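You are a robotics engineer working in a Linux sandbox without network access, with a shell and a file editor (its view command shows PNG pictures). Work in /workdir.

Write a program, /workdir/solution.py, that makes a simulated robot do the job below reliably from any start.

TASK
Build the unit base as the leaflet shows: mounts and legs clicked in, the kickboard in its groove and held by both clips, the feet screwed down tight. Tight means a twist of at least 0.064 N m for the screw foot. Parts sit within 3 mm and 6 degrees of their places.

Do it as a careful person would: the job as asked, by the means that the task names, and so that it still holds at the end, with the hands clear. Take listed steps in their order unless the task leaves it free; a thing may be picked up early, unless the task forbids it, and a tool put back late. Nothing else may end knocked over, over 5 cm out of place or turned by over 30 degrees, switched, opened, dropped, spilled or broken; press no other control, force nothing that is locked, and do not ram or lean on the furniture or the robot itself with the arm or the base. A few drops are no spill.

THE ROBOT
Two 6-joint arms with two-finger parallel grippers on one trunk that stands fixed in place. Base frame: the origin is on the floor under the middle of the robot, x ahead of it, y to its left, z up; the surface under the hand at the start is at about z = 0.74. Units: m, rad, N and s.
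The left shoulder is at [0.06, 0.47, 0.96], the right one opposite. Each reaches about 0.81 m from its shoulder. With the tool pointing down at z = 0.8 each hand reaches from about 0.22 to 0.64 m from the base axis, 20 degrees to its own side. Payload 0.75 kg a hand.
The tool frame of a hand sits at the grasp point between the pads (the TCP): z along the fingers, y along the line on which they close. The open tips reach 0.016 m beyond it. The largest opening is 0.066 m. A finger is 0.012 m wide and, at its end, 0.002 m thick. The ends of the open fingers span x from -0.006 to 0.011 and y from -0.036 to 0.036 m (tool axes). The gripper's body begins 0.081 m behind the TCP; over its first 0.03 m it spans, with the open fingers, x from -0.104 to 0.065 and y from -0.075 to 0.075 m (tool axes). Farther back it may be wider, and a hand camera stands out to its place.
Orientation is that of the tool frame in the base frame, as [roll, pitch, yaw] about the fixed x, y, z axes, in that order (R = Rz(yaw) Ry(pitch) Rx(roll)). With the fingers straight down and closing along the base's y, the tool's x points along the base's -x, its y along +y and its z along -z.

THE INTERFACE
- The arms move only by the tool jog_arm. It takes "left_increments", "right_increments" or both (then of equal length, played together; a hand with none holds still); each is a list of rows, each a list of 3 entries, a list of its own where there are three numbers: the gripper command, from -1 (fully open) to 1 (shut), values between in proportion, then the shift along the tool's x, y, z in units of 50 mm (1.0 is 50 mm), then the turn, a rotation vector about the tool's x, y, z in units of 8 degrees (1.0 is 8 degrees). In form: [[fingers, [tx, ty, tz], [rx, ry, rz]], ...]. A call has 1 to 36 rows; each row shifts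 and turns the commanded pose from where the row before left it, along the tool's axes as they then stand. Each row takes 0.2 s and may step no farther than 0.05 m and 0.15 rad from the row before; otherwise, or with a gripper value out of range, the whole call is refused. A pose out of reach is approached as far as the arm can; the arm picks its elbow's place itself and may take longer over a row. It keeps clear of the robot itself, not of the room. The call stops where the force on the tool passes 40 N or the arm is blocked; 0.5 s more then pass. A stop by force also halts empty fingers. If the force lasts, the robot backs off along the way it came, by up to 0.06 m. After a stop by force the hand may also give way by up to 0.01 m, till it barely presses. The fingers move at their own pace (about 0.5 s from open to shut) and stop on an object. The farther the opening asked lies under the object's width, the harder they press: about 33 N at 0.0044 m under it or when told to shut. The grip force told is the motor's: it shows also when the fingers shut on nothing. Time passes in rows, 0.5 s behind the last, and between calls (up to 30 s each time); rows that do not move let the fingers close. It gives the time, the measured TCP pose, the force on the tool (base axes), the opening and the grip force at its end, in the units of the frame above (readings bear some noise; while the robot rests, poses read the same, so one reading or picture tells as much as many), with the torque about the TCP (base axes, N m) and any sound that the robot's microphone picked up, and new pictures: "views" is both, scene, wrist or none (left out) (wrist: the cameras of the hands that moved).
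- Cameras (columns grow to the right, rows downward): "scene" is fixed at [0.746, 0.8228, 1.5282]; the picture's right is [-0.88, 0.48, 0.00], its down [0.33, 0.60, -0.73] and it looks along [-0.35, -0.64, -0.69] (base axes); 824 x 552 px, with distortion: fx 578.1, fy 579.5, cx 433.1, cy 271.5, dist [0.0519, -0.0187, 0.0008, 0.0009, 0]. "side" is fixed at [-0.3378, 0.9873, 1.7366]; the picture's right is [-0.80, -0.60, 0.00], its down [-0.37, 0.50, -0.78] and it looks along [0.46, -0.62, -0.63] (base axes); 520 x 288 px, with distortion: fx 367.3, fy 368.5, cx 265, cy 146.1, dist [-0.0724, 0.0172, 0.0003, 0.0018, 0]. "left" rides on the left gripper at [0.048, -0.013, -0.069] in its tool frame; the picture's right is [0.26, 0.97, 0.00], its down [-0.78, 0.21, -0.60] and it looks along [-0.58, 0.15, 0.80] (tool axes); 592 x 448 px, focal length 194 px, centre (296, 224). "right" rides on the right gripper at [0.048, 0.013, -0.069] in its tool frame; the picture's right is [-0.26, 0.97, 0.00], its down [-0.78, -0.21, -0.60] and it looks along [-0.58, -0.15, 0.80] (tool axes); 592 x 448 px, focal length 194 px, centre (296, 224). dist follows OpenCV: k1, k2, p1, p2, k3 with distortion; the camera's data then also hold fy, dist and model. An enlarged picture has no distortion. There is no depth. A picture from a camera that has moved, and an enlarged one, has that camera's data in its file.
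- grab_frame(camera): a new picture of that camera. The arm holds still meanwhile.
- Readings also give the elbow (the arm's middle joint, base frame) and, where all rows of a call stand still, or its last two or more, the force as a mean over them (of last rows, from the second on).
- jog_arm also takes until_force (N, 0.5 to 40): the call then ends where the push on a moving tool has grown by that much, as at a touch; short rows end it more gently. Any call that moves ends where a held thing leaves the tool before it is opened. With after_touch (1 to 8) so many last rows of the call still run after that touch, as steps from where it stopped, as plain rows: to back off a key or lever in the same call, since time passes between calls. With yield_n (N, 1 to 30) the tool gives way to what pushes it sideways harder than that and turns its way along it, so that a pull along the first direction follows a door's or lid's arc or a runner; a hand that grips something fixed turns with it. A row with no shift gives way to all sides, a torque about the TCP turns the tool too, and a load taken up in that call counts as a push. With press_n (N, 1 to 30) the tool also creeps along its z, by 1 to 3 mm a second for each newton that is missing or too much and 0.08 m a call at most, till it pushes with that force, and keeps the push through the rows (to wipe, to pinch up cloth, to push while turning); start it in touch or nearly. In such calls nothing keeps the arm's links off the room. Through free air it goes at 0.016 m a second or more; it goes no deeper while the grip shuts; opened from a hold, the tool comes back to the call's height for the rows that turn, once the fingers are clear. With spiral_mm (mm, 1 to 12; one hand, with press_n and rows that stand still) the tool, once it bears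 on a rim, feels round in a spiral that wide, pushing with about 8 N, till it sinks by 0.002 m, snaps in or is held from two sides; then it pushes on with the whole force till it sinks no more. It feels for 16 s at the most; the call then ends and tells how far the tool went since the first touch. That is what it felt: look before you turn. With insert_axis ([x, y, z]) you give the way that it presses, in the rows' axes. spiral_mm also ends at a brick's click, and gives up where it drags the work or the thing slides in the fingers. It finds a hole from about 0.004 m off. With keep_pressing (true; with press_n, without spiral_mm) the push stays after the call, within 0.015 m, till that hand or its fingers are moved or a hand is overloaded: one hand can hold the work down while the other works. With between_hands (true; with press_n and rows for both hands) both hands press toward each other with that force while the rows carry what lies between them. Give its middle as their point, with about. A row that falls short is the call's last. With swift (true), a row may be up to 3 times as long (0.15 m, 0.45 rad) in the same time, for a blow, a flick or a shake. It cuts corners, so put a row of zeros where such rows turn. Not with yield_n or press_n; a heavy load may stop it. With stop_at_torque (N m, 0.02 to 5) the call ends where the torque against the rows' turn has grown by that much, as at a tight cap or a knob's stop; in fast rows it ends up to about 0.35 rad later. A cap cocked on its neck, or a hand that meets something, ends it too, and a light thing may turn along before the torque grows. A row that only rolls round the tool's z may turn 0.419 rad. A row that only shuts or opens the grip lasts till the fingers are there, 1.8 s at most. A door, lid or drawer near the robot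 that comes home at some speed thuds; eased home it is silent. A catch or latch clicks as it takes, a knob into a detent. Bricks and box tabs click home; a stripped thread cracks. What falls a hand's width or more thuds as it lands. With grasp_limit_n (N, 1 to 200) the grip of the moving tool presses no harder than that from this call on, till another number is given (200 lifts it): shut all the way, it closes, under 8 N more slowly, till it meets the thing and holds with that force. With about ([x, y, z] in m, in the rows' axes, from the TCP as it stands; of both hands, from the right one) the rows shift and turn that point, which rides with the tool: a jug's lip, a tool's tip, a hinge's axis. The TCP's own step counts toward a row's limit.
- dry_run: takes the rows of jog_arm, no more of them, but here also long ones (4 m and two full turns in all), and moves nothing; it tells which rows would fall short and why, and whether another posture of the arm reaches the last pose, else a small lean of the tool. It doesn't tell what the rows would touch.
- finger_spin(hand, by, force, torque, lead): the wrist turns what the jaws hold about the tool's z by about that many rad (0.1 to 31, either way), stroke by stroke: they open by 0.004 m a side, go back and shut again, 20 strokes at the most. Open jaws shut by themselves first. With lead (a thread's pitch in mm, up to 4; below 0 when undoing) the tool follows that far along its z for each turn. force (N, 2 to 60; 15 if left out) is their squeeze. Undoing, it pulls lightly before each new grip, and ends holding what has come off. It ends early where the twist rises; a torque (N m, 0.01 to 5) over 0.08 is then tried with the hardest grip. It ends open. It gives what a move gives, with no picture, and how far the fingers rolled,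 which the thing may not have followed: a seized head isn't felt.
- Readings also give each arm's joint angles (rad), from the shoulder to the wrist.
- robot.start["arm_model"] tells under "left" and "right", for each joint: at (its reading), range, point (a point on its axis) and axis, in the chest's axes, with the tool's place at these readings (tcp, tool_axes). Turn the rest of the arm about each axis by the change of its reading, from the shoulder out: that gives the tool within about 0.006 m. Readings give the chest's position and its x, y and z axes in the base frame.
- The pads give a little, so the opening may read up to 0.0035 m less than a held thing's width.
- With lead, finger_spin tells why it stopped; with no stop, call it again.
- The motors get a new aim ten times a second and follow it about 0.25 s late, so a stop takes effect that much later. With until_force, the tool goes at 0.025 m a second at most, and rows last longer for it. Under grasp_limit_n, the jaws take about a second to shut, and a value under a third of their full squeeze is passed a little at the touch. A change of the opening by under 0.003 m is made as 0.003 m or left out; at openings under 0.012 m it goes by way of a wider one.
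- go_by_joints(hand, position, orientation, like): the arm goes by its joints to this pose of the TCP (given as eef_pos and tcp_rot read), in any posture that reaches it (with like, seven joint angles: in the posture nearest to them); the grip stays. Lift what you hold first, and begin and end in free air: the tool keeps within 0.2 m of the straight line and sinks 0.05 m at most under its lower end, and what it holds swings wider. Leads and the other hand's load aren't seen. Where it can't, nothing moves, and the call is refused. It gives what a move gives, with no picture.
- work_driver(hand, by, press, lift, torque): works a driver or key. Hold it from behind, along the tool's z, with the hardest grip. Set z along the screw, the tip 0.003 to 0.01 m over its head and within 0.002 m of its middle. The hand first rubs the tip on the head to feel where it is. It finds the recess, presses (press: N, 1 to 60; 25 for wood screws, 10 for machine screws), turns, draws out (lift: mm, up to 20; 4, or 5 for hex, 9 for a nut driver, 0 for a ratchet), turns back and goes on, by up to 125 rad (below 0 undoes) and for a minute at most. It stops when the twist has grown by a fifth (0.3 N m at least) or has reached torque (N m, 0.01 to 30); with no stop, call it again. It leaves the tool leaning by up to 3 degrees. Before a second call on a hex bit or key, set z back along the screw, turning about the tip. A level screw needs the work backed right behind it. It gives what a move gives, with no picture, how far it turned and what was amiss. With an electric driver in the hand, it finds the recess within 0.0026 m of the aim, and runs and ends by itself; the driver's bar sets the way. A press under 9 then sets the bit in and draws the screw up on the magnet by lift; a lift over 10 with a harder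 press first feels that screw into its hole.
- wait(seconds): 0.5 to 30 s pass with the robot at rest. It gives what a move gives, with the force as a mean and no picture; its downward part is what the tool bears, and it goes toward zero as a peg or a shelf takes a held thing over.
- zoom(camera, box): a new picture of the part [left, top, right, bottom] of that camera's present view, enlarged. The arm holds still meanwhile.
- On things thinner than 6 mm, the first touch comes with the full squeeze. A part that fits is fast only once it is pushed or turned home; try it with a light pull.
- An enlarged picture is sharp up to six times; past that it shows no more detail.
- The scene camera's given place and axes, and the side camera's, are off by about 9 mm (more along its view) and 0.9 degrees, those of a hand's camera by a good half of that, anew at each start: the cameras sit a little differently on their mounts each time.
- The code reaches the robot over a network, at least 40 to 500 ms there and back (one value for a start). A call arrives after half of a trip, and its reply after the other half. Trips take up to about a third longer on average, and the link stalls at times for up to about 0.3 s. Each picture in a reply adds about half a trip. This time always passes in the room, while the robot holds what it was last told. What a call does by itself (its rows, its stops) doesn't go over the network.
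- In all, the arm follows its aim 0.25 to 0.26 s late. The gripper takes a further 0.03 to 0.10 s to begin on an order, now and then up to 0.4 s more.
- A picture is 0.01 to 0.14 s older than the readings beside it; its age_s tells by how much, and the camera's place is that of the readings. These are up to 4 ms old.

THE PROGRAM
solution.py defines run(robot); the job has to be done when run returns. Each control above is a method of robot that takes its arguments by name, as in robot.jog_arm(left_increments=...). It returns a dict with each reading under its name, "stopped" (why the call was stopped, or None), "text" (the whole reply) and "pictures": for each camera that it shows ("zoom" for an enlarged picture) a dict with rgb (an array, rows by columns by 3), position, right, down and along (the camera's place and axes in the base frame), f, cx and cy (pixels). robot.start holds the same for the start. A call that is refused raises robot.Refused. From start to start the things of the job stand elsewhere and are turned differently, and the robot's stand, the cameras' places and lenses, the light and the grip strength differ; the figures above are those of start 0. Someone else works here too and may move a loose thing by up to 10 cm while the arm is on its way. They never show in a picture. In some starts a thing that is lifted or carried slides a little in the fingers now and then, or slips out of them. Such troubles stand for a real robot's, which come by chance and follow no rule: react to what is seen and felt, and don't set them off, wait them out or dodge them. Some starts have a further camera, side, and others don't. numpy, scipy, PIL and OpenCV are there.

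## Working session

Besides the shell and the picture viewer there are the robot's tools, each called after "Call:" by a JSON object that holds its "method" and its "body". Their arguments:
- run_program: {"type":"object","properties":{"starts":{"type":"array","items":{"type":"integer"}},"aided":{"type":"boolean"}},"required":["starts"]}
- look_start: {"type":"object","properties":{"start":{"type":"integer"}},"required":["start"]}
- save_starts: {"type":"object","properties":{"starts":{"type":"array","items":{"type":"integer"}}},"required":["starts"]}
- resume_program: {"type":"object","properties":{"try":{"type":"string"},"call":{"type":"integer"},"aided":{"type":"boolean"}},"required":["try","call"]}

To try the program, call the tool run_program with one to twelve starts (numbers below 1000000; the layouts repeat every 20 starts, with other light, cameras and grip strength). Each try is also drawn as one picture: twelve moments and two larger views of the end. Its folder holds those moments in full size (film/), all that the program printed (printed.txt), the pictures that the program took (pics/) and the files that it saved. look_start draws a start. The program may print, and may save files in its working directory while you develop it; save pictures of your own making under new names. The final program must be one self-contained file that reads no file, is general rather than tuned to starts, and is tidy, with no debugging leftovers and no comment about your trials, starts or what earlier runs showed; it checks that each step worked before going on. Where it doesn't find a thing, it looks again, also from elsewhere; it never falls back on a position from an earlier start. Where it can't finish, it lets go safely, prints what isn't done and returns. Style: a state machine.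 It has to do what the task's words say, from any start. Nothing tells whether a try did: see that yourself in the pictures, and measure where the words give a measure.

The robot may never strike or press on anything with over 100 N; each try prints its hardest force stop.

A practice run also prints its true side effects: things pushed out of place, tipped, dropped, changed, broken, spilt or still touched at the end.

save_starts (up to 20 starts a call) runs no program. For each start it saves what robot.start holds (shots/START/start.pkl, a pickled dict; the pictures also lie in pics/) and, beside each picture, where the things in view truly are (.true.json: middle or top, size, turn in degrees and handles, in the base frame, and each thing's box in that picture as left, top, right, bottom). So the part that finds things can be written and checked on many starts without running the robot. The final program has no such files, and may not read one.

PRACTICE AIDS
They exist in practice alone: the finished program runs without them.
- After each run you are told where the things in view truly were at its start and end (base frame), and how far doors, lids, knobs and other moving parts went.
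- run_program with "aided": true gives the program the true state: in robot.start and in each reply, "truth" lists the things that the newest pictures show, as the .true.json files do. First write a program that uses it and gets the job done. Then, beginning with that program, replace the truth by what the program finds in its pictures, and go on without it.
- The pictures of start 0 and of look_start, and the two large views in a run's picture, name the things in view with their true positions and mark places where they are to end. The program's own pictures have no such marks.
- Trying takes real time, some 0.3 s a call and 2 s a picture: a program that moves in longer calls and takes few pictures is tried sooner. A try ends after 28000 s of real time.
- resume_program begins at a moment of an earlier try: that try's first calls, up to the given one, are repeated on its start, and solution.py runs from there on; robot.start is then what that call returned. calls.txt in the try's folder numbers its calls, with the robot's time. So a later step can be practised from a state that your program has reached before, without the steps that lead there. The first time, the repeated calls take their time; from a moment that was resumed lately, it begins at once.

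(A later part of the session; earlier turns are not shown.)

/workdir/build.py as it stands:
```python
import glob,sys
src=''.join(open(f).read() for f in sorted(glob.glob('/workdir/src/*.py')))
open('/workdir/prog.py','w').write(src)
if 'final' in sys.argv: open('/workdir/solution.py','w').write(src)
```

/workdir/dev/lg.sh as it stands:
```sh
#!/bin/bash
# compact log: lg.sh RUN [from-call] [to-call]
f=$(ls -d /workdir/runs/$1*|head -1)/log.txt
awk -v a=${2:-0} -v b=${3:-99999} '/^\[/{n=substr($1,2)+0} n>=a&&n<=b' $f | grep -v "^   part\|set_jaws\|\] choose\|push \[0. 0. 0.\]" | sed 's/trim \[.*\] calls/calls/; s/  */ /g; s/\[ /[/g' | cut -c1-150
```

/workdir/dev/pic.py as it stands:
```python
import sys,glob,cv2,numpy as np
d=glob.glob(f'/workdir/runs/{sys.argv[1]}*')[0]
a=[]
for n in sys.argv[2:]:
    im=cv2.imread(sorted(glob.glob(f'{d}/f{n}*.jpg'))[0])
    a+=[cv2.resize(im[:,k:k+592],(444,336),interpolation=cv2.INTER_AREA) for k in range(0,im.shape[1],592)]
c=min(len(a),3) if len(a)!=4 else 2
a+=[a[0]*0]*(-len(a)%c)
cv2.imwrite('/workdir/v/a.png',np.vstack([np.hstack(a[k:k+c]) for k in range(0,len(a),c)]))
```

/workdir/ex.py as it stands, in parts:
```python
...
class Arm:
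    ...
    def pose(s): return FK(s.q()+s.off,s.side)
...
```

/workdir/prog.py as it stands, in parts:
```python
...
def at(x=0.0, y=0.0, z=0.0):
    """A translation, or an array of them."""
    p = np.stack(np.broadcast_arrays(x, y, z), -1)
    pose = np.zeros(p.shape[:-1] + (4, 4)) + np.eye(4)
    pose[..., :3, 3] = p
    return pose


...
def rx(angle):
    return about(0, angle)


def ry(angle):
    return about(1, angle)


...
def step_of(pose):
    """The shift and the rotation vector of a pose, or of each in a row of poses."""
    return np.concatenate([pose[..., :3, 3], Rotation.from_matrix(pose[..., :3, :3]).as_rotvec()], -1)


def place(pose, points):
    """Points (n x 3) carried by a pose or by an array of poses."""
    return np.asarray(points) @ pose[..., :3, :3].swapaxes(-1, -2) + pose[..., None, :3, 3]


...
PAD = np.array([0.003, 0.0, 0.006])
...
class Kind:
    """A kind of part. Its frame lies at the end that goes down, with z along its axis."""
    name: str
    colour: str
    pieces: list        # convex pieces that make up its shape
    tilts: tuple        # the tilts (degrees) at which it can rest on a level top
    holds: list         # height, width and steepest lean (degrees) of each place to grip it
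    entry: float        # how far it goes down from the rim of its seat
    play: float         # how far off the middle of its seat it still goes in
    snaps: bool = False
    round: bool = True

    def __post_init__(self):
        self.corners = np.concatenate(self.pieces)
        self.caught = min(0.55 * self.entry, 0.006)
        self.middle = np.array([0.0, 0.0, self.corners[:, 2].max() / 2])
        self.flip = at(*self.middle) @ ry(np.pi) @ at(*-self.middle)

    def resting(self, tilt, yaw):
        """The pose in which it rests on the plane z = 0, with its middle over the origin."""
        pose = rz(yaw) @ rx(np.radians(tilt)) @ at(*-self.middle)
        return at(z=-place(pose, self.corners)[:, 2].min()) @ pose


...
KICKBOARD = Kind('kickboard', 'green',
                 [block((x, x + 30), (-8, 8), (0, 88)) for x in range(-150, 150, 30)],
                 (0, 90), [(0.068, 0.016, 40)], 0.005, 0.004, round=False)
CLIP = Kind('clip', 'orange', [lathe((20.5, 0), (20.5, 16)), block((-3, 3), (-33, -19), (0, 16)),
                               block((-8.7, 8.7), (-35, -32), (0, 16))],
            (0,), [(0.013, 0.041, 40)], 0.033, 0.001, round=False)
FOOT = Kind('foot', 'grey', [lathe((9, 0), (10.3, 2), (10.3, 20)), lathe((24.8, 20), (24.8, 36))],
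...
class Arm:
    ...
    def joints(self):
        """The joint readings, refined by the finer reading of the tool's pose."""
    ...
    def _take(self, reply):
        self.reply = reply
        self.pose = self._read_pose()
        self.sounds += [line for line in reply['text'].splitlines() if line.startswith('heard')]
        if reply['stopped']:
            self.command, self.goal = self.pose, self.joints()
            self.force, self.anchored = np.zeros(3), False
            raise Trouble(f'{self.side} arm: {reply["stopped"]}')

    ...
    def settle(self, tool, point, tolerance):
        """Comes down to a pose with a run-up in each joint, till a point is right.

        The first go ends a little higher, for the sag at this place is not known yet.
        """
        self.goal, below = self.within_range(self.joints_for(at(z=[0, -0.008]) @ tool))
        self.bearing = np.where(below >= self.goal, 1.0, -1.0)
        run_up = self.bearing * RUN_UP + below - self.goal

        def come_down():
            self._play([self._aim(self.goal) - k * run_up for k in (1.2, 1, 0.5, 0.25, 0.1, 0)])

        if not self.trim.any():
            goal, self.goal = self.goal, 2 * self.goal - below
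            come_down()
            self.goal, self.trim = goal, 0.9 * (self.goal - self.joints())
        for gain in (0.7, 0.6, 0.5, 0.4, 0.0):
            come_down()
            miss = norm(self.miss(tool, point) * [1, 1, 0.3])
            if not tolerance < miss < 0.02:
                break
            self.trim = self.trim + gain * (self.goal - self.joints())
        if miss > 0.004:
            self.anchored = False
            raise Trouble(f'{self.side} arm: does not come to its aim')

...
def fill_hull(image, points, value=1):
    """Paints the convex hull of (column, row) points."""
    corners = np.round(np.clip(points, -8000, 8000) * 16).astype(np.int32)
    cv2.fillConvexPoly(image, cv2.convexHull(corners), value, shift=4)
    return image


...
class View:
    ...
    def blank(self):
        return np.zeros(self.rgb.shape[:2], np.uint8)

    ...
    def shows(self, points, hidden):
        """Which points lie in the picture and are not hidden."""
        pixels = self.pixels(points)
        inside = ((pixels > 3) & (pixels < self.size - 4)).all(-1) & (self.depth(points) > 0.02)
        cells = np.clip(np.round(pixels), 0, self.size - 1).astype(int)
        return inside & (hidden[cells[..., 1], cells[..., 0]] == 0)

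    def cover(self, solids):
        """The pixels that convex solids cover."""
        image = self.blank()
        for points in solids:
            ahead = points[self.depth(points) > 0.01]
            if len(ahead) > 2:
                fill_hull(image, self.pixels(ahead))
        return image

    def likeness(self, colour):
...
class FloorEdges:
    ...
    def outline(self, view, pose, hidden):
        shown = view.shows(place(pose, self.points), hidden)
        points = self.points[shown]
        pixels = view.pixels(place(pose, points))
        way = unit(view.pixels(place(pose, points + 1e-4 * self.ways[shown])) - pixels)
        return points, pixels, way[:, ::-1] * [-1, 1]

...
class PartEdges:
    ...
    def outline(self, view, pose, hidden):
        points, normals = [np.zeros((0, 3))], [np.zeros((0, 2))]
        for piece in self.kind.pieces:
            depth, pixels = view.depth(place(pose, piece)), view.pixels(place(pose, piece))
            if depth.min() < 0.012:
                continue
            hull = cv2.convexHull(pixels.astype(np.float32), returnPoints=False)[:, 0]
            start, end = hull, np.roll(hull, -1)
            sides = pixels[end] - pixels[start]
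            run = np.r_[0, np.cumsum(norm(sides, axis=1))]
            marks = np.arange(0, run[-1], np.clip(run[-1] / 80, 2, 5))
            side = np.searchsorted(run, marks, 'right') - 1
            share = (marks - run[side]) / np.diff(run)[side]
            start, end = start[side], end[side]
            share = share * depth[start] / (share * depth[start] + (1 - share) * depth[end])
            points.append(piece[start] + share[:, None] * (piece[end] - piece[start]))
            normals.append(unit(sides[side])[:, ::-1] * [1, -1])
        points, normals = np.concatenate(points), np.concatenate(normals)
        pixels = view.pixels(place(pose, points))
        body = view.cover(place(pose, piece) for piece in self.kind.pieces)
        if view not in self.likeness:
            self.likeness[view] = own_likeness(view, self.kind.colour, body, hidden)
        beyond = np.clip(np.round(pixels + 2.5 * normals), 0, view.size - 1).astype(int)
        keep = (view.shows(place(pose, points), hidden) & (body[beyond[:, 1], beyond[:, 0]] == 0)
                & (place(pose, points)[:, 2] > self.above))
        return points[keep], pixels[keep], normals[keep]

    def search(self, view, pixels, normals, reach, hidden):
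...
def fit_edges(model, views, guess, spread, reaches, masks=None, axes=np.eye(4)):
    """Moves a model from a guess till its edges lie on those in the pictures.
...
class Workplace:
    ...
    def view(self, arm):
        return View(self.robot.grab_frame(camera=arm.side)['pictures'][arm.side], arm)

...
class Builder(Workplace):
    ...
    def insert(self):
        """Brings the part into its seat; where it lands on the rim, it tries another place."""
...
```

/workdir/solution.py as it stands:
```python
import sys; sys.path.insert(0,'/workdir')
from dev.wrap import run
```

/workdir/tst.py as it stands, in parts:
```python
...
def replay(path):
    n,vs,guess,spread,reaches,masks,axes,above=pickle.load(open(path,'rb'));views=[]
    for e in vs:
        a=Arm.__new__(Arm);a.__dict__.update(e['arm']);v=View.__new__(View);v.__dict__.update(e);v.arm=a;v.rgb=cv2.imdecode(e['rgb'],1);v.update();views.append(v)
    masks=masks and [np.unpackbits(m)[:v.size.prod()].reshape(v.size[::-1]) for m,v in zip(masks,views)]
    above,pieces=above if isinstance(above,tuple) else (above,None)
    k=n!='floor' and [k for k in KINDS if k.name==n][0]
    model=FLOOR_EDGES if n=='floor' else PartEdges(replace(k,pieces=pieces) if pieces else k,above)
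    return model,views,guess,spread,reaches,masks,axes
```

```bash
cd /workdir; grep -n "carry.* clip" runs/031_start107/log.txt runs/030_start0/log.txt runs/029_start0/log.txt | cut -c1-160; a=$(grep "examine.* clip" runs/031_start107/log.txt | head -1 | sed 's/^\[\([0-9]*\).*/\1/'); dev/lg.sh 031_start107 $((a-40)) $((a+125)) | cut -c1-110
```

```text
runs/031_start107/log.txt:486:[975 t1961 r2440 c205] carry left clip at [347. 405. 740.] tilt 0 lean 0/0 w 0.041 -> seat[-100.  -68.   56.]
runs/031_start107/log.txt:497:[988 t1983 r2468 c206] carry left clip at [347. 405. 740.] tilt 0 lean 0/0 w 0.041 -> seat[-100.  -68.   56.]
runs/031_start107/log.txt:526:[1034 t2066 r2546 c209] carry left clip at [281. 489. 740.] tilt 0 lean 20/19 w 0.041 -> seat[100. -68.  57.]
runs/029_start0/log.txt:1:[1055 t1790 r0 c0] carry left clip at [390. 458. 740.] tilt 0 lean 0/0 w 0.041 -> seat[-100.  -68.   56.]
runs/029_start0/log.txt:8:[1066 t1807 r21 c1] carry left clip at [390. 458. 740.] tilt 0 lean 0/0 w 0.041 -> seat[-100.  -68.   56.]
runs/029_start0/log.txt:41:[1114 t1881 r97 c5] carry left clip at [260. 388. 740.] tilt 0 lean 0/0 w 0.041 -> seat[100. -68.  56.]
[917 t1850 r2332 c201] press 
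 push [-0. -0. -8.] p [322.05 10.3 819.53] F [3.6 6.9 9.9] calls 1
 push [-0. -0. -10.] p [322.05 10.29 819.49] F [0.2 -0.3 12. ] calls 1
[919 t1853 r2336 c201] release 
[923 t1859 r2342 c202] check 
 fit f0930_01_check_floor 309 1.00 d [-0.3 -0.1 -0.2] [-0. 0. 0.1]
 fit f0930_02_check_kickboard 358 0.85 d [1.4 -0.1 -0.6] [-0. 0. -0.]
[930 t1871 r2353 c203] drag_floor 
 fit f0935_03_drag_floor_leg 99 1.00 d [0.1 0.3 -0.5] [-0. -0. 0.]
 settle [0.53 0.48 0.08] calls 2
 reach [1.1 -0.28 0.06] calls 1
 reach [1.66 -0.05 0.01] calls 1
 reach [0.87 -0.36 -0.17] calls 1
 reach [1.43 -0.56 0.11] calls 1
[948 t1902 r2390 c203] find_floor 
 fit f0953_04_find_floor_floor 138 0.97 d [4.1 5.6 -0.2] [0.1 -0.1 -3.1]
 floor [383.1 5.4 758. ] -94.6
[953 t1916 r2401 c204] examine left clip at [346. 405. 741.] tilt 0 lean 0/0 w 0.041 -> seat[-100. -68. 57.]
 fit f0962_05_examine_clip 402 0.99 d [0.5 -0.1 -0.7] [-0. 0.5 -0.2]
[962 t1935 r2418 c205] pick left clip at [347. 405. 740.] tilt 0 lean 0/0 w 0.041 -> seat[-100. -68. 56.]
 fit f0968_06_pick_clip 232 0.99 d [0.1 -0.3 0.4] [-0. -0.1 0. ]
 settle [-0.13 0.38 0.04] calls 3
[975 t1961 r2440 c205] carry left clip at [347. 405. 740.] tilt 0 lean 0/0 w 0.041 -> seat[-100. -68. 56.]
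 fit f0979_07_carry_clip 193 0.99 d [-0.1 -0.2 -0.3] [0.2 0.3 -0.3]
 fit f0980_08_carry_floor 35 1.00 d [0. 0.2 -0.1] [0. 0. 0.]
 fit f0981_09_carry_leg 193 1.00 d [-0. 0.1 -0. ] [-0. 0. -0.]
[981 t1968 r2451 c206] insert 
 settle [-0.33 -0.2 0.06] calls 2
 height 30.6 xy [-0.2 1. ] F [0. -2.8 7.9]
 height 22.8 xy [-0.1 0.7] F [-1.1 -1.3 3.6]
 height 22.4 xy [0.2 0.9] F [-1.8 2. 17. ]
 push [-0. -0. -9.] p [325.42 109.97 850.3 ] F [-0.1 -1. 13. ] calls 1
 height 22.2 xy [0.3 1. ] F [-0.1 -1. 13. ]
[988 t1983 r2468 c206] carry left clip at [347. 405. 740.] tilt 0 lean 0/0 w 0.041 -> seat[-100. -68. 56.]
 fit f0992_10_carry_clip 180 0.99 d [-0. 0.7 -0. ] [-7.4 0.1 0.2]
 fit f0993_11_carry_floor 36 1.00 d [-0. -0. -0.3] [-0. 0. 0.]
 fit f0994_12_carry_leg 202 1.00 d [-0. -0.2 -0.1] [0. -0. -0.]
[994 t1987 r2477 c206] insert 
 settle [-0.2 -0.06 0.13] calls 2
 height 27.8 xy [-0.1 -0.1] F [0.6 0. 1.3]
 height 21.0 xy [-0.4 0.1] F [-0.8 -1. 2.7]
 height 13.5 xy [-0.1 0.5] F [0.2 -1.5 2.1]
 height 7.2 xy [-0.3 0.6] F [0.3 -0.8 1.9]
 height -0.4 xy [-0.5 0.6] F [0. -2.4 4.7]
[1001 t2001 r2493 c206] press 
 push [-0. -0. -8.] p [324.05 110.92 827.46] F [-1. 2.4 10.2] calls 1
 push [-0. -0. -10.] p [324.07 110.89 827.42] F [-0.6 -0.1 13.8] calls 1
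[1003 t2004 r2498 c206] release 
[1007 t2010 r2504 c207] check 
 fit f1012_13_check_floor 63 0.98 d [-0.2 -0.1 -0.3] [0. 0. -0.1]
 fit f1012_14_check_clip 91 1.00 d [-0.5 0.5 0.3] [-0.4 -0. -0.4]
[1012 t2019 r2513 c207] examine left clip at [281. 489. 740.] tilt 0 lean 20/20 w 0.041 -> seat[100. -68. 57.]
 fit f1021_15_examine_clip 446 0.97 d [-0.1 -0.3 -0.3] [0.4 0.1 -0.1]
[1021 t2038 r2526 c208] pick left clip at [281. 489. 740.] tilt 0 lean 20/19 w 0.041 -> seat[100. -68. 57.]
 fit f1027_16_pick_clip 185 1.00 d [-0. -0. 0.2] [0.3 -0.4 -0.1]
 settle [0.21 -0.1 -0.04] calls 3
[1034 t2066 r2546 c209] carry left clip at [281. 489. 740.] tilt 0 lean 20/19 w 0.041 -> seat[100. -68. 57.]
 fit f1038_17_carry_clip 152 0.84 d [0.5 0.5 -1.1] [3.1 -0.7 -0.7]
 fit f1039_18_carry_floor 34 0.97 d [0.7 0. -0.1] [0. -0. 0.]
 fit f1040_19_carry_leg 142 1.00 d [0.2 0.2 -0.4] [0. 0.1 -0. ]
[1040 t2078 r2560 c209] insert 
 settle [1.03 -0.73 1.82] calls 6
 height 29.1 xy [-0.1 0.7] F [0.5 -1.6 2.8]
 height 21.5 xy [-0.2 0.8] F [-1. 1.3 1.9]
 height 14.8 xy [0.1 1. ] F [0.6 -1. 2.5]
 height 7.7 xy [-0.3 1.1] F [0.6 -4.3 3.2]
 height -0.1 xy [-0.3 1.4] F [1.3 -3.8 1.7]
[1051 t2100 r2585 c209] press 
 push [-0. -0. -8.] p [308.31 -88.55 827.61] F [2.9 -8.8 11. ] calls 1
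 push [-0. -0. -10.] p [308.35 -88.58 827.59] F [0.1 -0.9 10.2] calls 1
[1053 t2103 r2590 c209] release 
[1057 t2110 r2597 c209] check 
 fit f1063_20_check_floor 38 1.00 d [-0.5 -0.2 -0.3] [-0. 0. 0.]
 fit f1063_21_check_clip 34 1.00 d [-0.5 -0.2 0. ] [-0.8 -0.5 -0.5]
[1063 t2118 r2606 c211] examine right foot at [422. -513. 740.] tilt 0 lean 0/0 w 0.050 -> seat[100. -68. 81.]
 fit f1073_22_examine_foot 338 0.83 d [-0. 0.8 -0.9] [-1.5 0.2 5.1]
 fit f1073_23_examine_foot 189 0.50 d [-1.8 -0.6 -5.5] [2.8 -8.3 -5.2]
[1073 t2148 r2628 c212] pick right foot at [422. -513. 739.] tilt 1 lean 1/0 w 0.050 -> seat[100. -68. 81.]
 fit f1079_24_pick_foot 177 0.90 d [0.4 -1.1 -0.8] [0.3 -0.4 -0.6]
 settle [0.29 0.14 0.21] calls 2
```

```bash
cd /workdir && python3 dev/pic.py 031_start108 0961_13 0962_14 0963_16; dev/lg.sh 031_start115 715 960 | cut -c1-120
```

```text
[720 t1718 r2147 c175] pick left kickboard at [463. 216. 745.] tilt 0 lean 0/0 w 0.016 -> seat[0. -112. -5.]
 fit f0725_77_pick_kickboard 251 0.83 d [1.4 -0.5 0.2] [0. -0.1 -0.1]
 settle [-0.43 0.55 0.56] calls 2
[731 t1744 r2166 c175] carry left kickboard at [461. 217. 745.] tilt 0 lean 0/0 w 0.016 -> seat[0. -112. -5.]
 fit f0736_78_carry_kickboard 111 0.99 d [2.1 -2.1 1.1] [1.9 1.2 0.2]
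 fit f0737_79_carry_floor 61 1.00 d [-0. -0.2 0.1] [0. -0. -0.]
[737 t1756 r2180 c176] slot_in 
 settle [0.69 0.46 0.6 ] calls 3
 height 11.2 xy [4.2 3.9] F [-5.2 12.1 12.2]
 fit f0746_80_slot_in_kickboard 130 1.00 d [-0. 4. -6.7] [4.3 0.2 -0.3]
 settle [-0.38 0.74 -0.87] calls 2
 height 3.4 xy [1.8 1.3] F [-5.1 9.8 3.2]
 fit f0754_81_slot_in_kickboard 133 1.00 d [0. 0.2 -1.1] [0. 0.9 0.3]
 settle [0.44 0.19 0.28] calls 1
 height 2.8 xy [3.5 -2.4] F [-5.3 8.8 2.5]
 fit f0761_82_slot_in_kickboard 133 1.00 d [0. 0. -0.3] [0.1 0.5 -0.2]
!! slot_in: the kickboard does not go into the groove
[761 t1821 r2247 c176] recover 
[764 t1834 r2258 c176] find_floor 
 fit f0767_83_find_floor_floor 329 1.00 d [-0.4 0.1 -0.3] [-0. -0.1 0. ]
 floor [413.2 3.4 758. ] -93.8
[767 t1842 r2266 c177] carry left kickboard at [461. 217. 745.] tilt 0 lean 6/6 w 0.016 -> seat[-0. -112. -5.]
 fit f0772_84_carry_kickboard 137 1.00 d [0.3 -0. 0.2] [-0. -0.1 0. ]
 fit f0773_85_carry_floor 54 1.00 d [0. -0.2 0. ] [-0. -0. -0.]
[773 t1861 r2282 c177] slot_in 
 settle [0.92 -0.07 -0.19] calls 2
 height 3.0 xy [2.5 -0.9] F [-5.8 8.6 3.1]
 fit f0781_86_slot_in_kickboard 134 0.99 d [-0. 0. -0.2] [-0. 1.4 0.1]
 settle [-0.07 0.87 -1.09] calls 3
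 height 2.7 xy [2.4 -1. ] F [-6.2 8. 0.9]
[788 t1904 r2331 c177] press 
 push [-0. -0. -8.] p [297.82 11.9 828.57] F [0.9 -3.2 9.4] calls 1
 push [-0. -0. -10.] p [297.84 11.91 828.57] F [-0.7 1.4 8.9] calls 1
[790 t1908 r2335 c177] release 
[794 t1915 r2345 c178] check 
 fit f0801_87_check_floor 306 0.97 d [0.2 0. 0.1] [0. 0. 0.]
 fit f0801_88_check_kickboard 256 0.73 d [-3.3 1.4 -1.6] [-2.5 -0.5 -0.7]
[801 t1930 r2359 c178] regrip 
 fit f0807_89_regrip_kickboard 166 0.71 d [1.5 -3.7 -0.6] [-1.4 -0.2 0.4]
 settle [-1.79 0.02 -2.99] calls 6
!! regrip: the fingers do not get around the kickboard
[814 t1970 r2395 c179] recover 
[819 t1984 r2408 c179] find_floor 
 fit f0822_90_find_floor_floor 84 1.00 d [-1.3 0.5 0.9] [-0.4 -0.5 -0.3]
 fit f0822_91_find_floor_floor 80 0.47 d [24. -26.7 7.4] [0.1 -0.3 -0. ]
 fit f0825_92_find_floor_floor 159 1.00 d [0.2 0. 0.2] [-0. 0. -0.]
 floor [413. 2.9 758. ] -93.8
[825 t2001 r2422 c179] check 
 fit f0831_93_check_floor 311 0.98 d [-0.2 -0. -0. ] [0. -0. -0.]
 fit f0831_94_check_kickboard 254 0.74 d [-0.7 -0.1 0.4] [-1.1 0. -0.1]
[831 t2014 r2434 c180] drag_floor 
 fit f0836_95_drag_floor_leg 104 1.00 d [-0. 0.5 -0.3] [-0.1 0. 0.1]
 settle [0.79 0.46 -0.26] calls 2
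 reach [0.57 0.45 0.05] calls 1
 reach [1.01 0.74 -0.14] calls 1
 reach [2.38 0.9 0.29] calls 1
[848 t2051 r2476 c181] find_floor 
 fit f0852_96_find_floor_floor 159 1.00 d [-2.2 4.5 0.4] [0.1 0.1 2.5]
 floor [385.2 14.1 758. ] -91.3
[852 t2059 r2483 c182] examine left clip at [327. 295. 741.] tilt 0 lean 0/0 w 0.041 -> seat[-100. -68. 56.]
 fit f0861_97_examine_clip 423 0.98 d [-0. 0.2 -1. ] [0.6 0.8 -0.6]
[861 t2080 r2501 c182] pick left clip at [327. 295. 740.] tilt 0 lean 0/0 w 0.041 -> seat[-100. -68. 56.]
 fit f0866_98_pick_clip 147 0.99 d [0.2 -0.2 0.3] [-0.2 -0.2 0.4]
 settle [-0.34 -0.18 -0.79] calls 2
[872 t2105 r2520 c183] carry left clip at [328. 295. 740.] tilt 0 lean 0/0 w 0.041 -> seat[-100. -68. 56.]
 fit f0876_99_carry_clip 189 0.99 d [-0.1 -0.3 0.7] [-0.4 0.2 0.6]
 fit f0877_00_carry_floor 36 0.95 d [-0.2 0.3 0.1] [0. 0. -0.1]
 fit f0878_01_carry_leg 204 0.92 d [-0.1 0. 0.2] [-0.1 -0.2 0. ]
[878 t2114 r2532 c183] insert 
 settle [0. 0.41 0.22] calls 2
 height 29.1 xy [0.7 0. ] F [0. -0.7 4.2]
 height 22.9 xy [0.8 0.9] F [2.2 0.9 6.7]
 height 21.9 xy [1. 1.1] F [0.6 2.2 15.9]
 push [-0. -0. -9.] p [321.15 115.32 849.16] F [-1.1 2.5 11.3] calls 1
 height 21.7 xy [0.5 0.8] F [-1.1 2.5 11.3]
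[885 t2131 r2549 c183] carry left clip at [328. 295. 740.] tilt 0 lean 0/0 w 0.041 -> seat[-100. -68. 56.]
 fit f0889_02_carry_clip 176 0.99 d [-0.1 1.4 -0.2] [-11.5 -0. 0.2]
 fit f0890_03_carry_floor 41 0.95 d [-0. -0. 0.] [0. -0. 0.]
 fit f0891_04_carry_leg 169 0.87 d [0.1 -0.2 -0.1] [-0. 0. 0.]
[891 t2137 r2558 c184] insert 
 settle [0.38 -0.03 -0.02] calls 6
 height 30.2 xy [0.1 -0.3] F [1.3 0. 2.1]
 height 25.0 xy [0.4 0.6] F [1.2 0.9 5.9]
 push [-0. -0. -9.] p [319.32 115.86 850.47] F [3.2 -0.4 7.1] calls 1
 height 23.5 xy [-0. 0.6] F [3.2 -0.4 7.1]
 push [-0. -0. -9.] p [319.35 115.82 849.71] F [3.2 -2.6 8.4] calls 1
 height 22.7 xy [-0. 0.7] F [3.2 -2.6 8.4]
[902 t2165 r2584 c184] carry left clip at [328. 295. 740.] tilt 0 lean 12/11 w 0.041 -> seat[-100. -68. 56.]
 fit f0906_05_carry_clip 157 0.99 d [0. 1.5 0.1] [-11.4 0.2 -0.1]
 fit f0907_06_carry_floor 46 0.90 d [-0. -0. 0.2] [0. -0. -0.]
 fit f0908_07_carry_leg 158 0.93 d [0.2 0.1 -0.1] [0. 0.1 0. ]
[908 t2170 r2594 c185] insert 
 settle [-0.19 0.45 -0.03] calls 3
 height 31.5 xy [1.2 -0.1] F [1.1 0.4 6.3]
 push [-0. -0. -9.] p [317.28 116.31 855.03] F [3. -1.7 5.8] calls 1
 height 28.4 xy [-0.5 -0.3] F [3. -1.7 5.8]
 push [-0. -0. -9.] p [317.57 116.15 853.1 ] F [3. -1.9 6.7] calls 1
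 height 26.5 xy [-0.4 0. ] F [3. -1.9 6.7]
 push [-0. -0. -9.] p [317.8 116.5 851.91] F [3.7 -2.7 8.7] calls 1
 height 25.3 xy [-0.8 0.2] F [3.7 -2.7 8.7]
[916 t2190 r2614 c185] carry left clip at [328. 295. 740.] tilt 0 lean 23/23 w 0.041 -> seat[-100. -68. 56.]
 fit f0920_08_carry_clip 152 0.98 d [0.1 1.1 0.3] [-7. 0.3 0.2]
 fit f0921_09_carry_floor 59 0.92 d [-0.3 -0. 0.2] [0. 0. 0.]
 fit f0922_10_carry_leg 159 0.91 d [-0. 0.2 -0.2] [-0. 0. -0.]
[922 t2196 r2625 c185] insert 
 settle [0.43 0.19 0.21] calls 3
 height 32.2 xy [1.2 -0.7] F [0.8 -0.3 6.9]
 push [-0. -0. -9.] p [315.45 115.74 857.12] F [1.7 -1.3 10.2] calls 1
 height 31.4 xy [0.5 -1.1] F [1.7 -1.3 10.2]
[928 t2212 r2641 c186] carry left clip at [328. 295. 740.] tilt 0 lean 30/30 w 0.041 -> seat[-100. -68. 56.]
 fit f0932_11_carry_clip 166 0.98 d [-0. -0.1 0.1] [1.4 -0.1 0. ]
 fit f0933_12_carry_floor 75 0.95 d [0. -0.1 -0. ] [0. 0. -0.]
 fit f0934_13_carry_leg 186 0.96 d [-0. 0.1 -0.2] [-0. -0. 0.]
[934 t2218 r2651 c186] insert 
 settle [0.02 -0.06 0.21] calls 3
 height 31.6 xy [1.2 -0.5] F [0.7 0.4 8.2]
 push [-0. -0. -9.] p [316.18 116.02 854.84] F [3.5 -2.7 6. ] calls 1
 height 29.1 xy [0.2 -0.7] F [3.5 -2.7 6. ]
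 push [-0. -0. -9.] p [316.56 116.63 853.18] F [2.1 -1. 6. ] calls 1
 height 27.5 xy [-0.4 -0.4] F [2.1 -1. 6. ]
 push [-0. -0. -9.] p [316.81 116.65 852. ] F [3.7 -2.8 8. ] calls 1
 height 26.3 xy [-0.5 -0.2] F [3.7 -2.8 8. ]
[942 t2238 r2670 c186] carry left clip at [328. 295. 740.] tilt 0 lean 29/28 w 0.041 -> seat[-100. -68. 56.]
 fit f0946_14_carry_clip 152 0.99 d [0.1 1. 0.3] [-5.7 0.2 0.3]
 fit f0947_15_carry_floor 76 0.95 d [0.1 -0.3 0.1] [0. -0. -0.1]
 fit f0948_16_carry_leg 182 0.96 d [0.2 -0.2 -0.3] [-0. -0. -0.]
[948 t2243 r2679 c187] insert 
 settle [-0.32 0.22 0.19] calls 2
 height 32.5 xy [2.1 -0.1] F [-1.3 2.7 8.6]
[952 t2256 r2689 c187] carry left clip at [328. 295. 740.] tilt 0 lean 35/34 w 0.041 -> seat[-100. -68. 56.]
 fit f0956_17_carry_clip 162 0.99 d [0. 0. -0.] [0. -0.2 -0.1]
 fit f0957_18_carry_floor 79 0.98 d [-0.1 0.1 -0. ] [-0. 0. 0.1]
 fit f0958_19_carry_leg 192 0.95 d [0.1 -0. -0.3] [-0.1 -0. 0. ]
[958 t2262 r2699 c188] insert 
 settle [0.29 0.36 -0.51] calls 4
 height 32.6 xy [1.6 -0.2] F [0.1 0.7 7.2]
```

View /workdir/v/a.png

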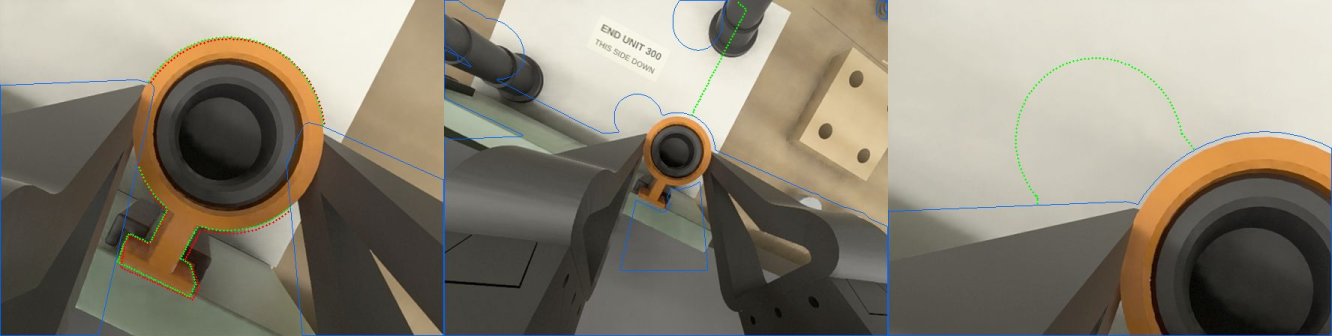

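```bash
cd /workdir && python3 dev/pic.py 031_start115 0725_77 0736_78 0746_80 0772_84 0801_88 0807_89 0831_94
```

```text
(no output)
```

View /workdir/v/a.png

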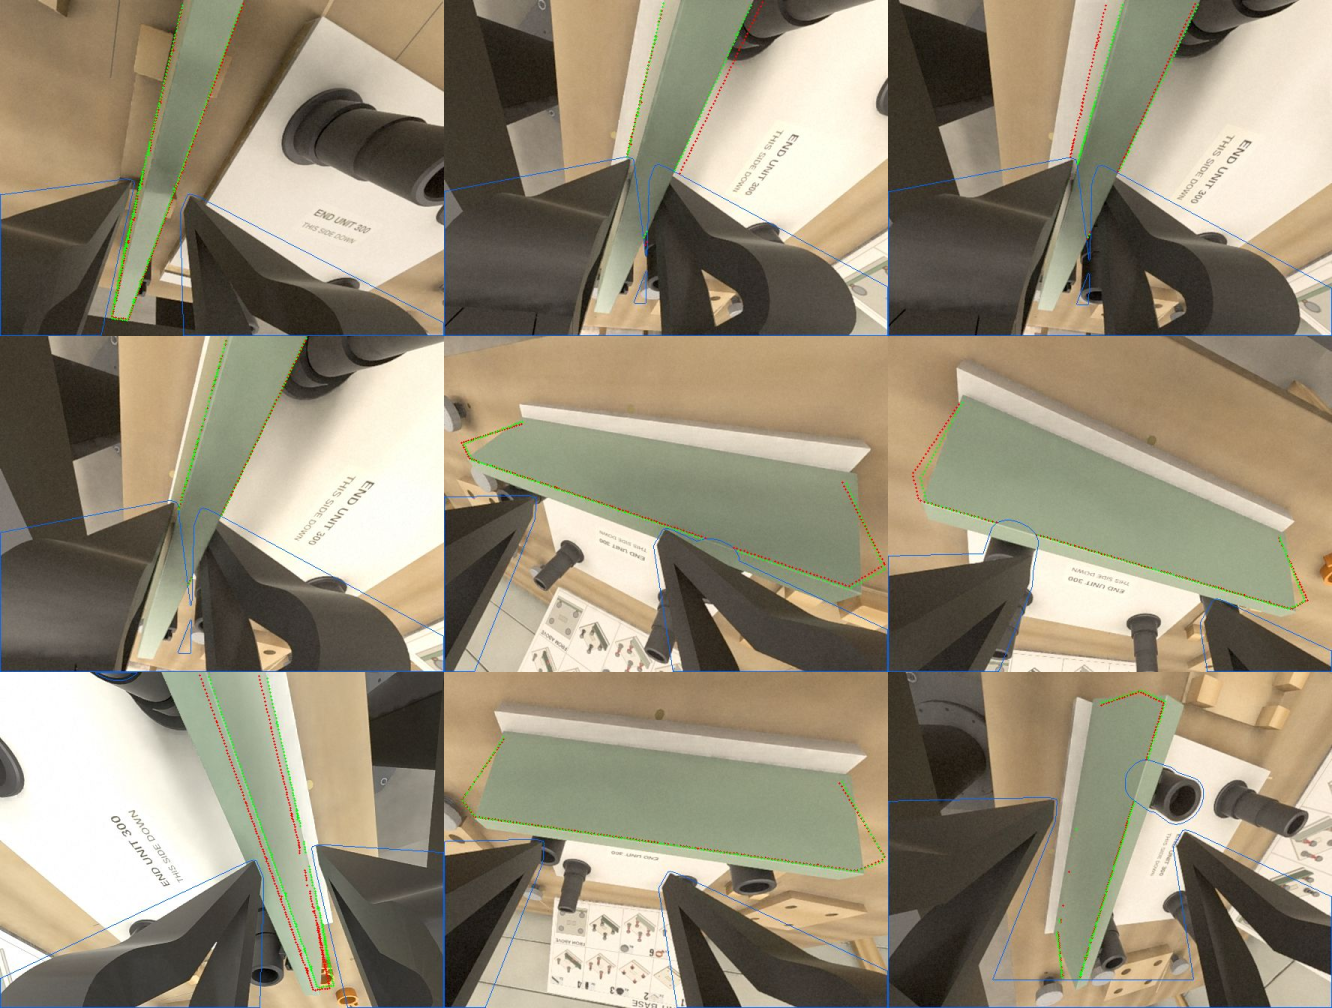

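```bash
cd /workdir && export OMP_NUM_THREADS=1 && sed -n '1131,1139p' runs/031_start108/calls.txt | cut -c1-260; grep -A1 "^   \* 113[34]" runs/031_start108/log.txt | grep "\*" | cut -c1-600; cat > dev/kb.py <<'E'
import sys; sys.path.insert(0,'/workdir')
from dev.st import *
fs=sorted(f for f in glob.glob('/workdir/runs/0[23]*/f*_kickboard.pk') if 'carry' in f or 'slot_in' in f)
for f in fs:
    try: m,vs,g,sp,re,ma,ax=replay(f)
    except Exception as e: continue
    h=inv(ax)@g
    nominal=ax@at(*PAD)@(ry(np.pi) if h[1,1]>0 else rx(np.pi))@at(z=-0.068)
    out=[]
    for sp in (IN_THE_JAWS,(0.0005,0.0004,0.005,0.003,0.08,0.008)):
        m.likeness={}
        F=fit_edges(m,vs,nominal,sp,re,ma,ax);pv=at(*m.pivot);d=step_of(inv(nominal@pv)@F.pose@pv)
        out.append('%d %.2f %s %s'%(F.matched,F.share,(d[:3]*1e3).round(1),np.degrees(d[3:]).round(1)))
    print(f[14:-13],*out,sep=' | ')
E
python3 dev/kb.py
```

```text
1131 2140.9 s grab_frame
1132 2142.9 s jog_arm
1133 2144.2 s jog_arm
1134 2145.5 s jog_arm
1135 2146.8 s jog_arm
1136 2148.2 s jog_arm
1137 2149.5 s jog_arm
   * 1133 [] stopped in row 3 (left hand): the force on the tool passed its limit at 61 N (the readings are from after the stop); the commanded pose is now the measured one
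   * 1134 [] stopped in row 3 (left hand): the force on the tool passed its limit at 52 N (the readings are from after the stop); the commanded pose is now the measured one
028_start0/f0939_21_carry | 98 0.98 [-1.7  0.2  0.4] [-0.1  0.4 -0.1] | 98 0.98 [0.  0.1 0.1] [-0.   0.3 -0.1]
031_start107/f0878_96_carry | 100 0.98 [1.3 0.  0. ] [ 0.6  0.1 -0.3] | 99 1.00 [ 0.1  0.6 -1.4] [ 0.2  0.  -0.4]
031_start108/f0845_96_carry | 98 1.00 [-1.7 -0.1  0.8] [-0.3  0.6  0. ] | 98 0.99 [-0.2 -0.4 -0.1] [-0.1  0.5  0. ]
031_start115/f0736_78_carry | 103 0.96 [ 2.1 -1.2  0.3] [1.1 0.8 0.2] | 102 0.97 [ 0.1  0.1 -3.6] [0.1 0.5 0.1]
031_start115/f0746_80_slot_in | 133 1.00 [-0.   2.3 -4.1] [6.2 1.9 0. ] | 61 0.55 [ 0.2  1.5 -6.5] [ 0.3 -8.3 -4. ]
031_start115/f0754_81_slot_in | 111 0.99 [ 2.8 -1.7  1.8] [1.5 2.2 0.3] | 104 0.96 [ 0.1  0.1 -3.3] [0.1 1.6 0.2]
031_start115/f0761_82_slot_in | 107 0.98 [ 2.2 -0.8 -1. ] [0.8 2.5 0.1] | 104 0.98 [ 0.5  0.2 -3.8] [0.1 2.4 0.1]
031_start115/f0772_84_carry | 112 0.97 [ 0.9 -1.9  2.4] [1.6 2.4 0.1] | 104 0.98 [ 0.1  0.1 -3.5] [0.1 2.2 0.1]
031_start115/f0781_86_slot_in | 107 0.96 [ 1.  -1.  -0.4] [1.  3.9 0.4] | 104 0.98 [ 0.2  0.1 -3.3] [0.1 3.4 0.3]
```

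```bash
cd /workdir && export OMP_NUM_THREADS=1 && python3 - <<'E'
from dev.ed import *
# --- parts
sub('b',"""    snaps: bool = False
    round: bool = True

    def __post_init__(self):
        self.corners = np.concatenate(self.pieces)
        self.caught = min(0.55 * self.entry, 0.006)
""","""    snaps: bool = False
    round: bool = True
    convex: bool = False
    halt: float = 0.0   # how far over its seat it stops, to be aimed anew

    def __post_init__(self):
        self.corners = np.concatenate(self.pieces)
        self.hulls = [self.corners] if self.convex else self.pieces
        self.caught = self.halt + min(0.55 * (self.entry - self.halt), 0.006)
""")
sub('b',"0.005, 0.004, round=False)","0.005, 0.004, round=False, convex=True)")
sub('b',"0.033, 0.001, round=False)","0.033, 0.001, round=False, halt=0.023)")
# --- view
sub('e','''    def cover(self, solids):
        """The pixels that convex solids cover."""
        image = self.blank()
        for points in solids:
            ahead = points[self.depth(points) > 0.01]
            if len(ahead) > 2:
                fill_hull(image, self.pixels(ahead))
        return image
''','''    def ahead(self, points):
        """The corners of a convex solid, once all that is not before the camera is cut off."""
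        depth = self.depth(points) - 0.012
        near, far = points[depth <= 0], points[depth > 0, None]
        share = depth[depth > 0, None] / (depth[depth > 0, None] - depth[depth <= 0])
        return np.vstack([far[:, 0], (far + share[..., None] * (near - far)).reshape(-1, 3)])

    def cover(self, solids):
        """The pixels that convex solids cover."""
        image = self.blank()
        for points in map(self.ahead, solids):
            if len(points):
                fill_hull(image, self.pixels(points))
        return image
''')
sub('e','''        for piece in self.kind.pieces:
            depth, pixels = view.depth(place(pose, piece)), view.pixels(place(pose, piece))
            if depth.min() < 0.012:
                continue
''','''        solids = [place(pose, hull) for hull in self.kind.hulls]
        for piece in filter(len, map(view.ahead, solids)):
            depth, pixels = view.depth(piece), view.pixels(piece)
''')
sub('e','''        pixels = view.pixels(place(pose, points))
        body = view.cover(place(pose, piece) for piece in self.kind.pieces)
''','''        pixels, body = view.pixels(points), view.cover(solids)
''')
sub('e','''        keep = (view.shows(place(pose, points), hidden) & (body[beyond[:, 1], beyond[:, 0]] == 0)
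                & (place(pose, points)[:, 2] > self.above))
        return points[keep], pixels[keep], normals[keep]
''','''        keep = (view.shows(points, hidden) & (body[beyond[:, 1], beyond[:, 0]] == 0)
                & (points[:, 2] > self.above))
        return place(inv(pose), points[keep]), pixels[keep], normals[keep]
''')
# --- arm
sub('c',"self.force, self.anchored = np.zeros(3), False","self.force, self.trim, self.anchored = np.zeros(3), np.zeros(6), False")
sub('c',"""            self.goal, self.trim = goal, 0.9 * (self.goal - self.joints())
""","""            self.goal, self.trim = goal, np.clip(0.9 * (self.goal - self.joints()), -0.02, 0.02)
""")
sub('tst.py',"replace(k,pieces=pieces) if pieces else k","replace(k,pieces=pieces) if pieces and k is not KICKBOARD else k")
E
python3 build.py && cat > dev/kb.py <<'E'
import sys; sys.path.insert(0,'/workdir')
from dev.st import *
fs=sorted(f for f in glob.glob('/workdir/runs/0[23]*/f*_kickboard.pk'))
for f in fs:
    try: m,vs,g,sp,re,ma,ax=replay(f)
    except Exception as e: print(f,e);continue
    gs=[g]
    if 'carry' in f or 'slot_in' in f:
        h=inv(ax)@g
        g=ax@at(*PAD)@(ry(np.pi) if h[1,1]>0 else rx(np.pi))@at(z=-0.068);gs=[g];ax=g;sp=(0.0005,0.0004,0.005,0.003,0.08,0.008)
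    if 'check' in f: gs=[g,g@rx(-0.12),g@at(y=-0.004,z=0.003)@rx(-0.25)]
    out=[]
    for gg in gs:
        m.likeness={}
        F=fit_edges(m,vs,gg,sp,re,ma,ax);pv=at(*m.pivot);d=step_of(inv(g@pv)@F.pose@pv)
        out.append('%d %.2f %s %s'%(F.matched,F.share,(d[:3]*1e3).round(1),np.degrees(d[3:]).round(1)))
    print(f[14:-13],*out,sep=' | ')
E
python3 dev/kb.py | sed 's/  */ /g'; grep -h "trim \[" runs/031_start1*/log.txt | sed 's/.*trim \[//; s/\].*//' | awk '{for(i=1;i<=6;i++){a=$i<0?-$i:$i; if(a>m[i])m[i]=a}} END{for(i=1;i<=6;i++)printf "%s ",m[i]}'
```

```text
028_start0/f0921_18_examine | 415 0.94 [-0.3 0.6 -0.5] [-0.1 -0. -0. ]
028_start0/f0926_19_pick | 111 0.90 [-1.3 -0. -0. ] [-0.1 -0.1 0.1]
028_start0/f0939_21_carry | 93 1.00 [0. 0. 0.] [ 0. 0.3 -0.1]
028_start0/f0959_23_check | 235 0.98 [ 5.6 -0.1 -0.6] [ 0. -0. -0.] | 214 0.89 [ 5.5 0.2 -0.4] [-0.1 -0. -0.1] | 124 0.50 [ 0.6 10.3 0.8] [-10.1 -1.9 -0.2]
028_start0/f0964_24_regrip | 91 0.99 [0.3 0.3 0.1] [-0. -0. -0.]
028_start0/f0986_26_check | 244 0.96 [-1.4 -0.1 -0.2] [ 0.1 -0. 0. ] | 246 0.98 [-1.4 0.2 -0.2] [-0.1 -0. -0. ] | 116 0.46 [-2.5 9. 0.4] [-11.4 -0.9 -1. ]
031_start107/f0858_94_examine | 438 0.93 [-0.5 0.4 0.2] [ 0.1 0.1 -0. ]
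031_start107/f0864_95_pick | 143 0.99 [ 1.1 -0.3 0.2] [ 0.1 -0. 0. ]
031_start107/f0878_96_carry | 93 1.00 [-0. 0.5 -1.3] [ 0.1 -0.1 -0.4]
031_start107/f0900_99_check | 218 0.98 [-2.1 0.7 -0.7] [ 0.2 0. -0.1] | 216 0.98 [-2.1 0.9 -0.7] [-0.1 0. -0.1] | 109 0.47 [-2.6 10.7 -5. ] [-13.9 -0.3 -0.7]
031_start107/f0906_00_regrip | 103 0.93 [-1.2 -0.3 0. ] [ 0.1 0. -0.1]
031_start107/f0930_02_check | 246 0.95 [ 1.4 -0.1 -0.5] [0. 0. 0.] | 160 0.63 [ 2.5 2.3 -1.6] [-2. 0.5 0.7] | 96 0.45 [ 0.8 12. -1.4] [-13.2 -1.1 0.9]
031_start108/f0829_94_examine | 406 0.93 [-0.2 -0. -0.4] [-0.1 0.1 0. ]
031_start108/f0834_95_pick | 81 1.00 [ 0. 0. -0.1] [-0.1 0. 0.1]
031_start108/f0845_96_carry | 92 0.99 [-0. -0.4 0. ] [-0.1 0.5 0. ]
031_start108/f0866_99_check | 233 0.99 [ 2.5 0.5 -0.5] [-0. -0. -0.2] | 176 0.76 [ 4.2 1.8 -1.1] [-0.3 0.4 0.4] | 125 0.60 [-1.3 8.7 -6.6] [-11.8 -0.2 -0.4]
031_start108/f0871_00_regrip | 122 0.90 [-0. -0.5 0.3] [-0.6 0. 0.1]
031_start108/f0898_02_check | 241 0.97 [-1.6 0. -0.8] [ 0.2 0.1 -0. ] | 239 0.96 [-1.6 0.4 -1.1] [-0.1 0. -0. ] | 93 0.37 [-2. 6.9 -0.1] [-12.5 -0.4 -1.6]
031_start115/f0720_76_examine | 381 0.90 [0.1 0.1 0. ] [0.1 0. 0. ]
031_start115/f0725_77_pick | 157 0.87 [ 1.7 -0.5 0.2] [-0. -0.1 -0.1]
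031_start115/f0736_78_carry | 93 1.00 [-0. 0.2 -4. ] [0.1 0.8 0.2]
031_start115/f0746_80_slot_in | 56 0.58 [-0.4 1.2 -6. ] [ 0.4 -4.9 -2.8]
031_start115/f0754_81_slot_in | 98 1.00 [-0. 0.2 -3.7] [0.1 2.1 0.3]
031_start115/f0761_82_slot_in | 99 1.00 [-0. 0.2 -3.8] [0.1 2.4 0.1]
031_start115/f0772_84_carry | 100 1.00 [ 0. 0.2 -3.7] [0.1 2.3 0.1]
031_start115/f0781_86_slot_in | 99 1.00 [-0. 0.2 -3.8] [0.1 3.8 0.4]
031_start115/f0801_88_check | 213 0.73 [-3.7 3.3 -4.6] [-5.9 -0.3 -0.5] | 437 0.99 [-2.7 9. 2.3] [-13.6 0.1 -0.2] | 396 0.94 [-1.1 9.7 1.6] [-13.8 0.2 -0.1]
031_start115/f0807_89_regrip | 122 0.82 [ 4.6 -3.6 -0.7] [-1.5 -0.8 0.3]
031_start115/f0831_94_check | 193 0.75 [-0.9 -0. 0.4] [-1.3 0. -0.1] | 416 1.00 [-2.8 9.1 2.1] [-13.6 0. -0.1] | 417 1.00 [-2.8 9.3 2.1] [-13.7 -0. -0.1]
20.55 25.95 32.45 41.56 32.06 36.77 
```

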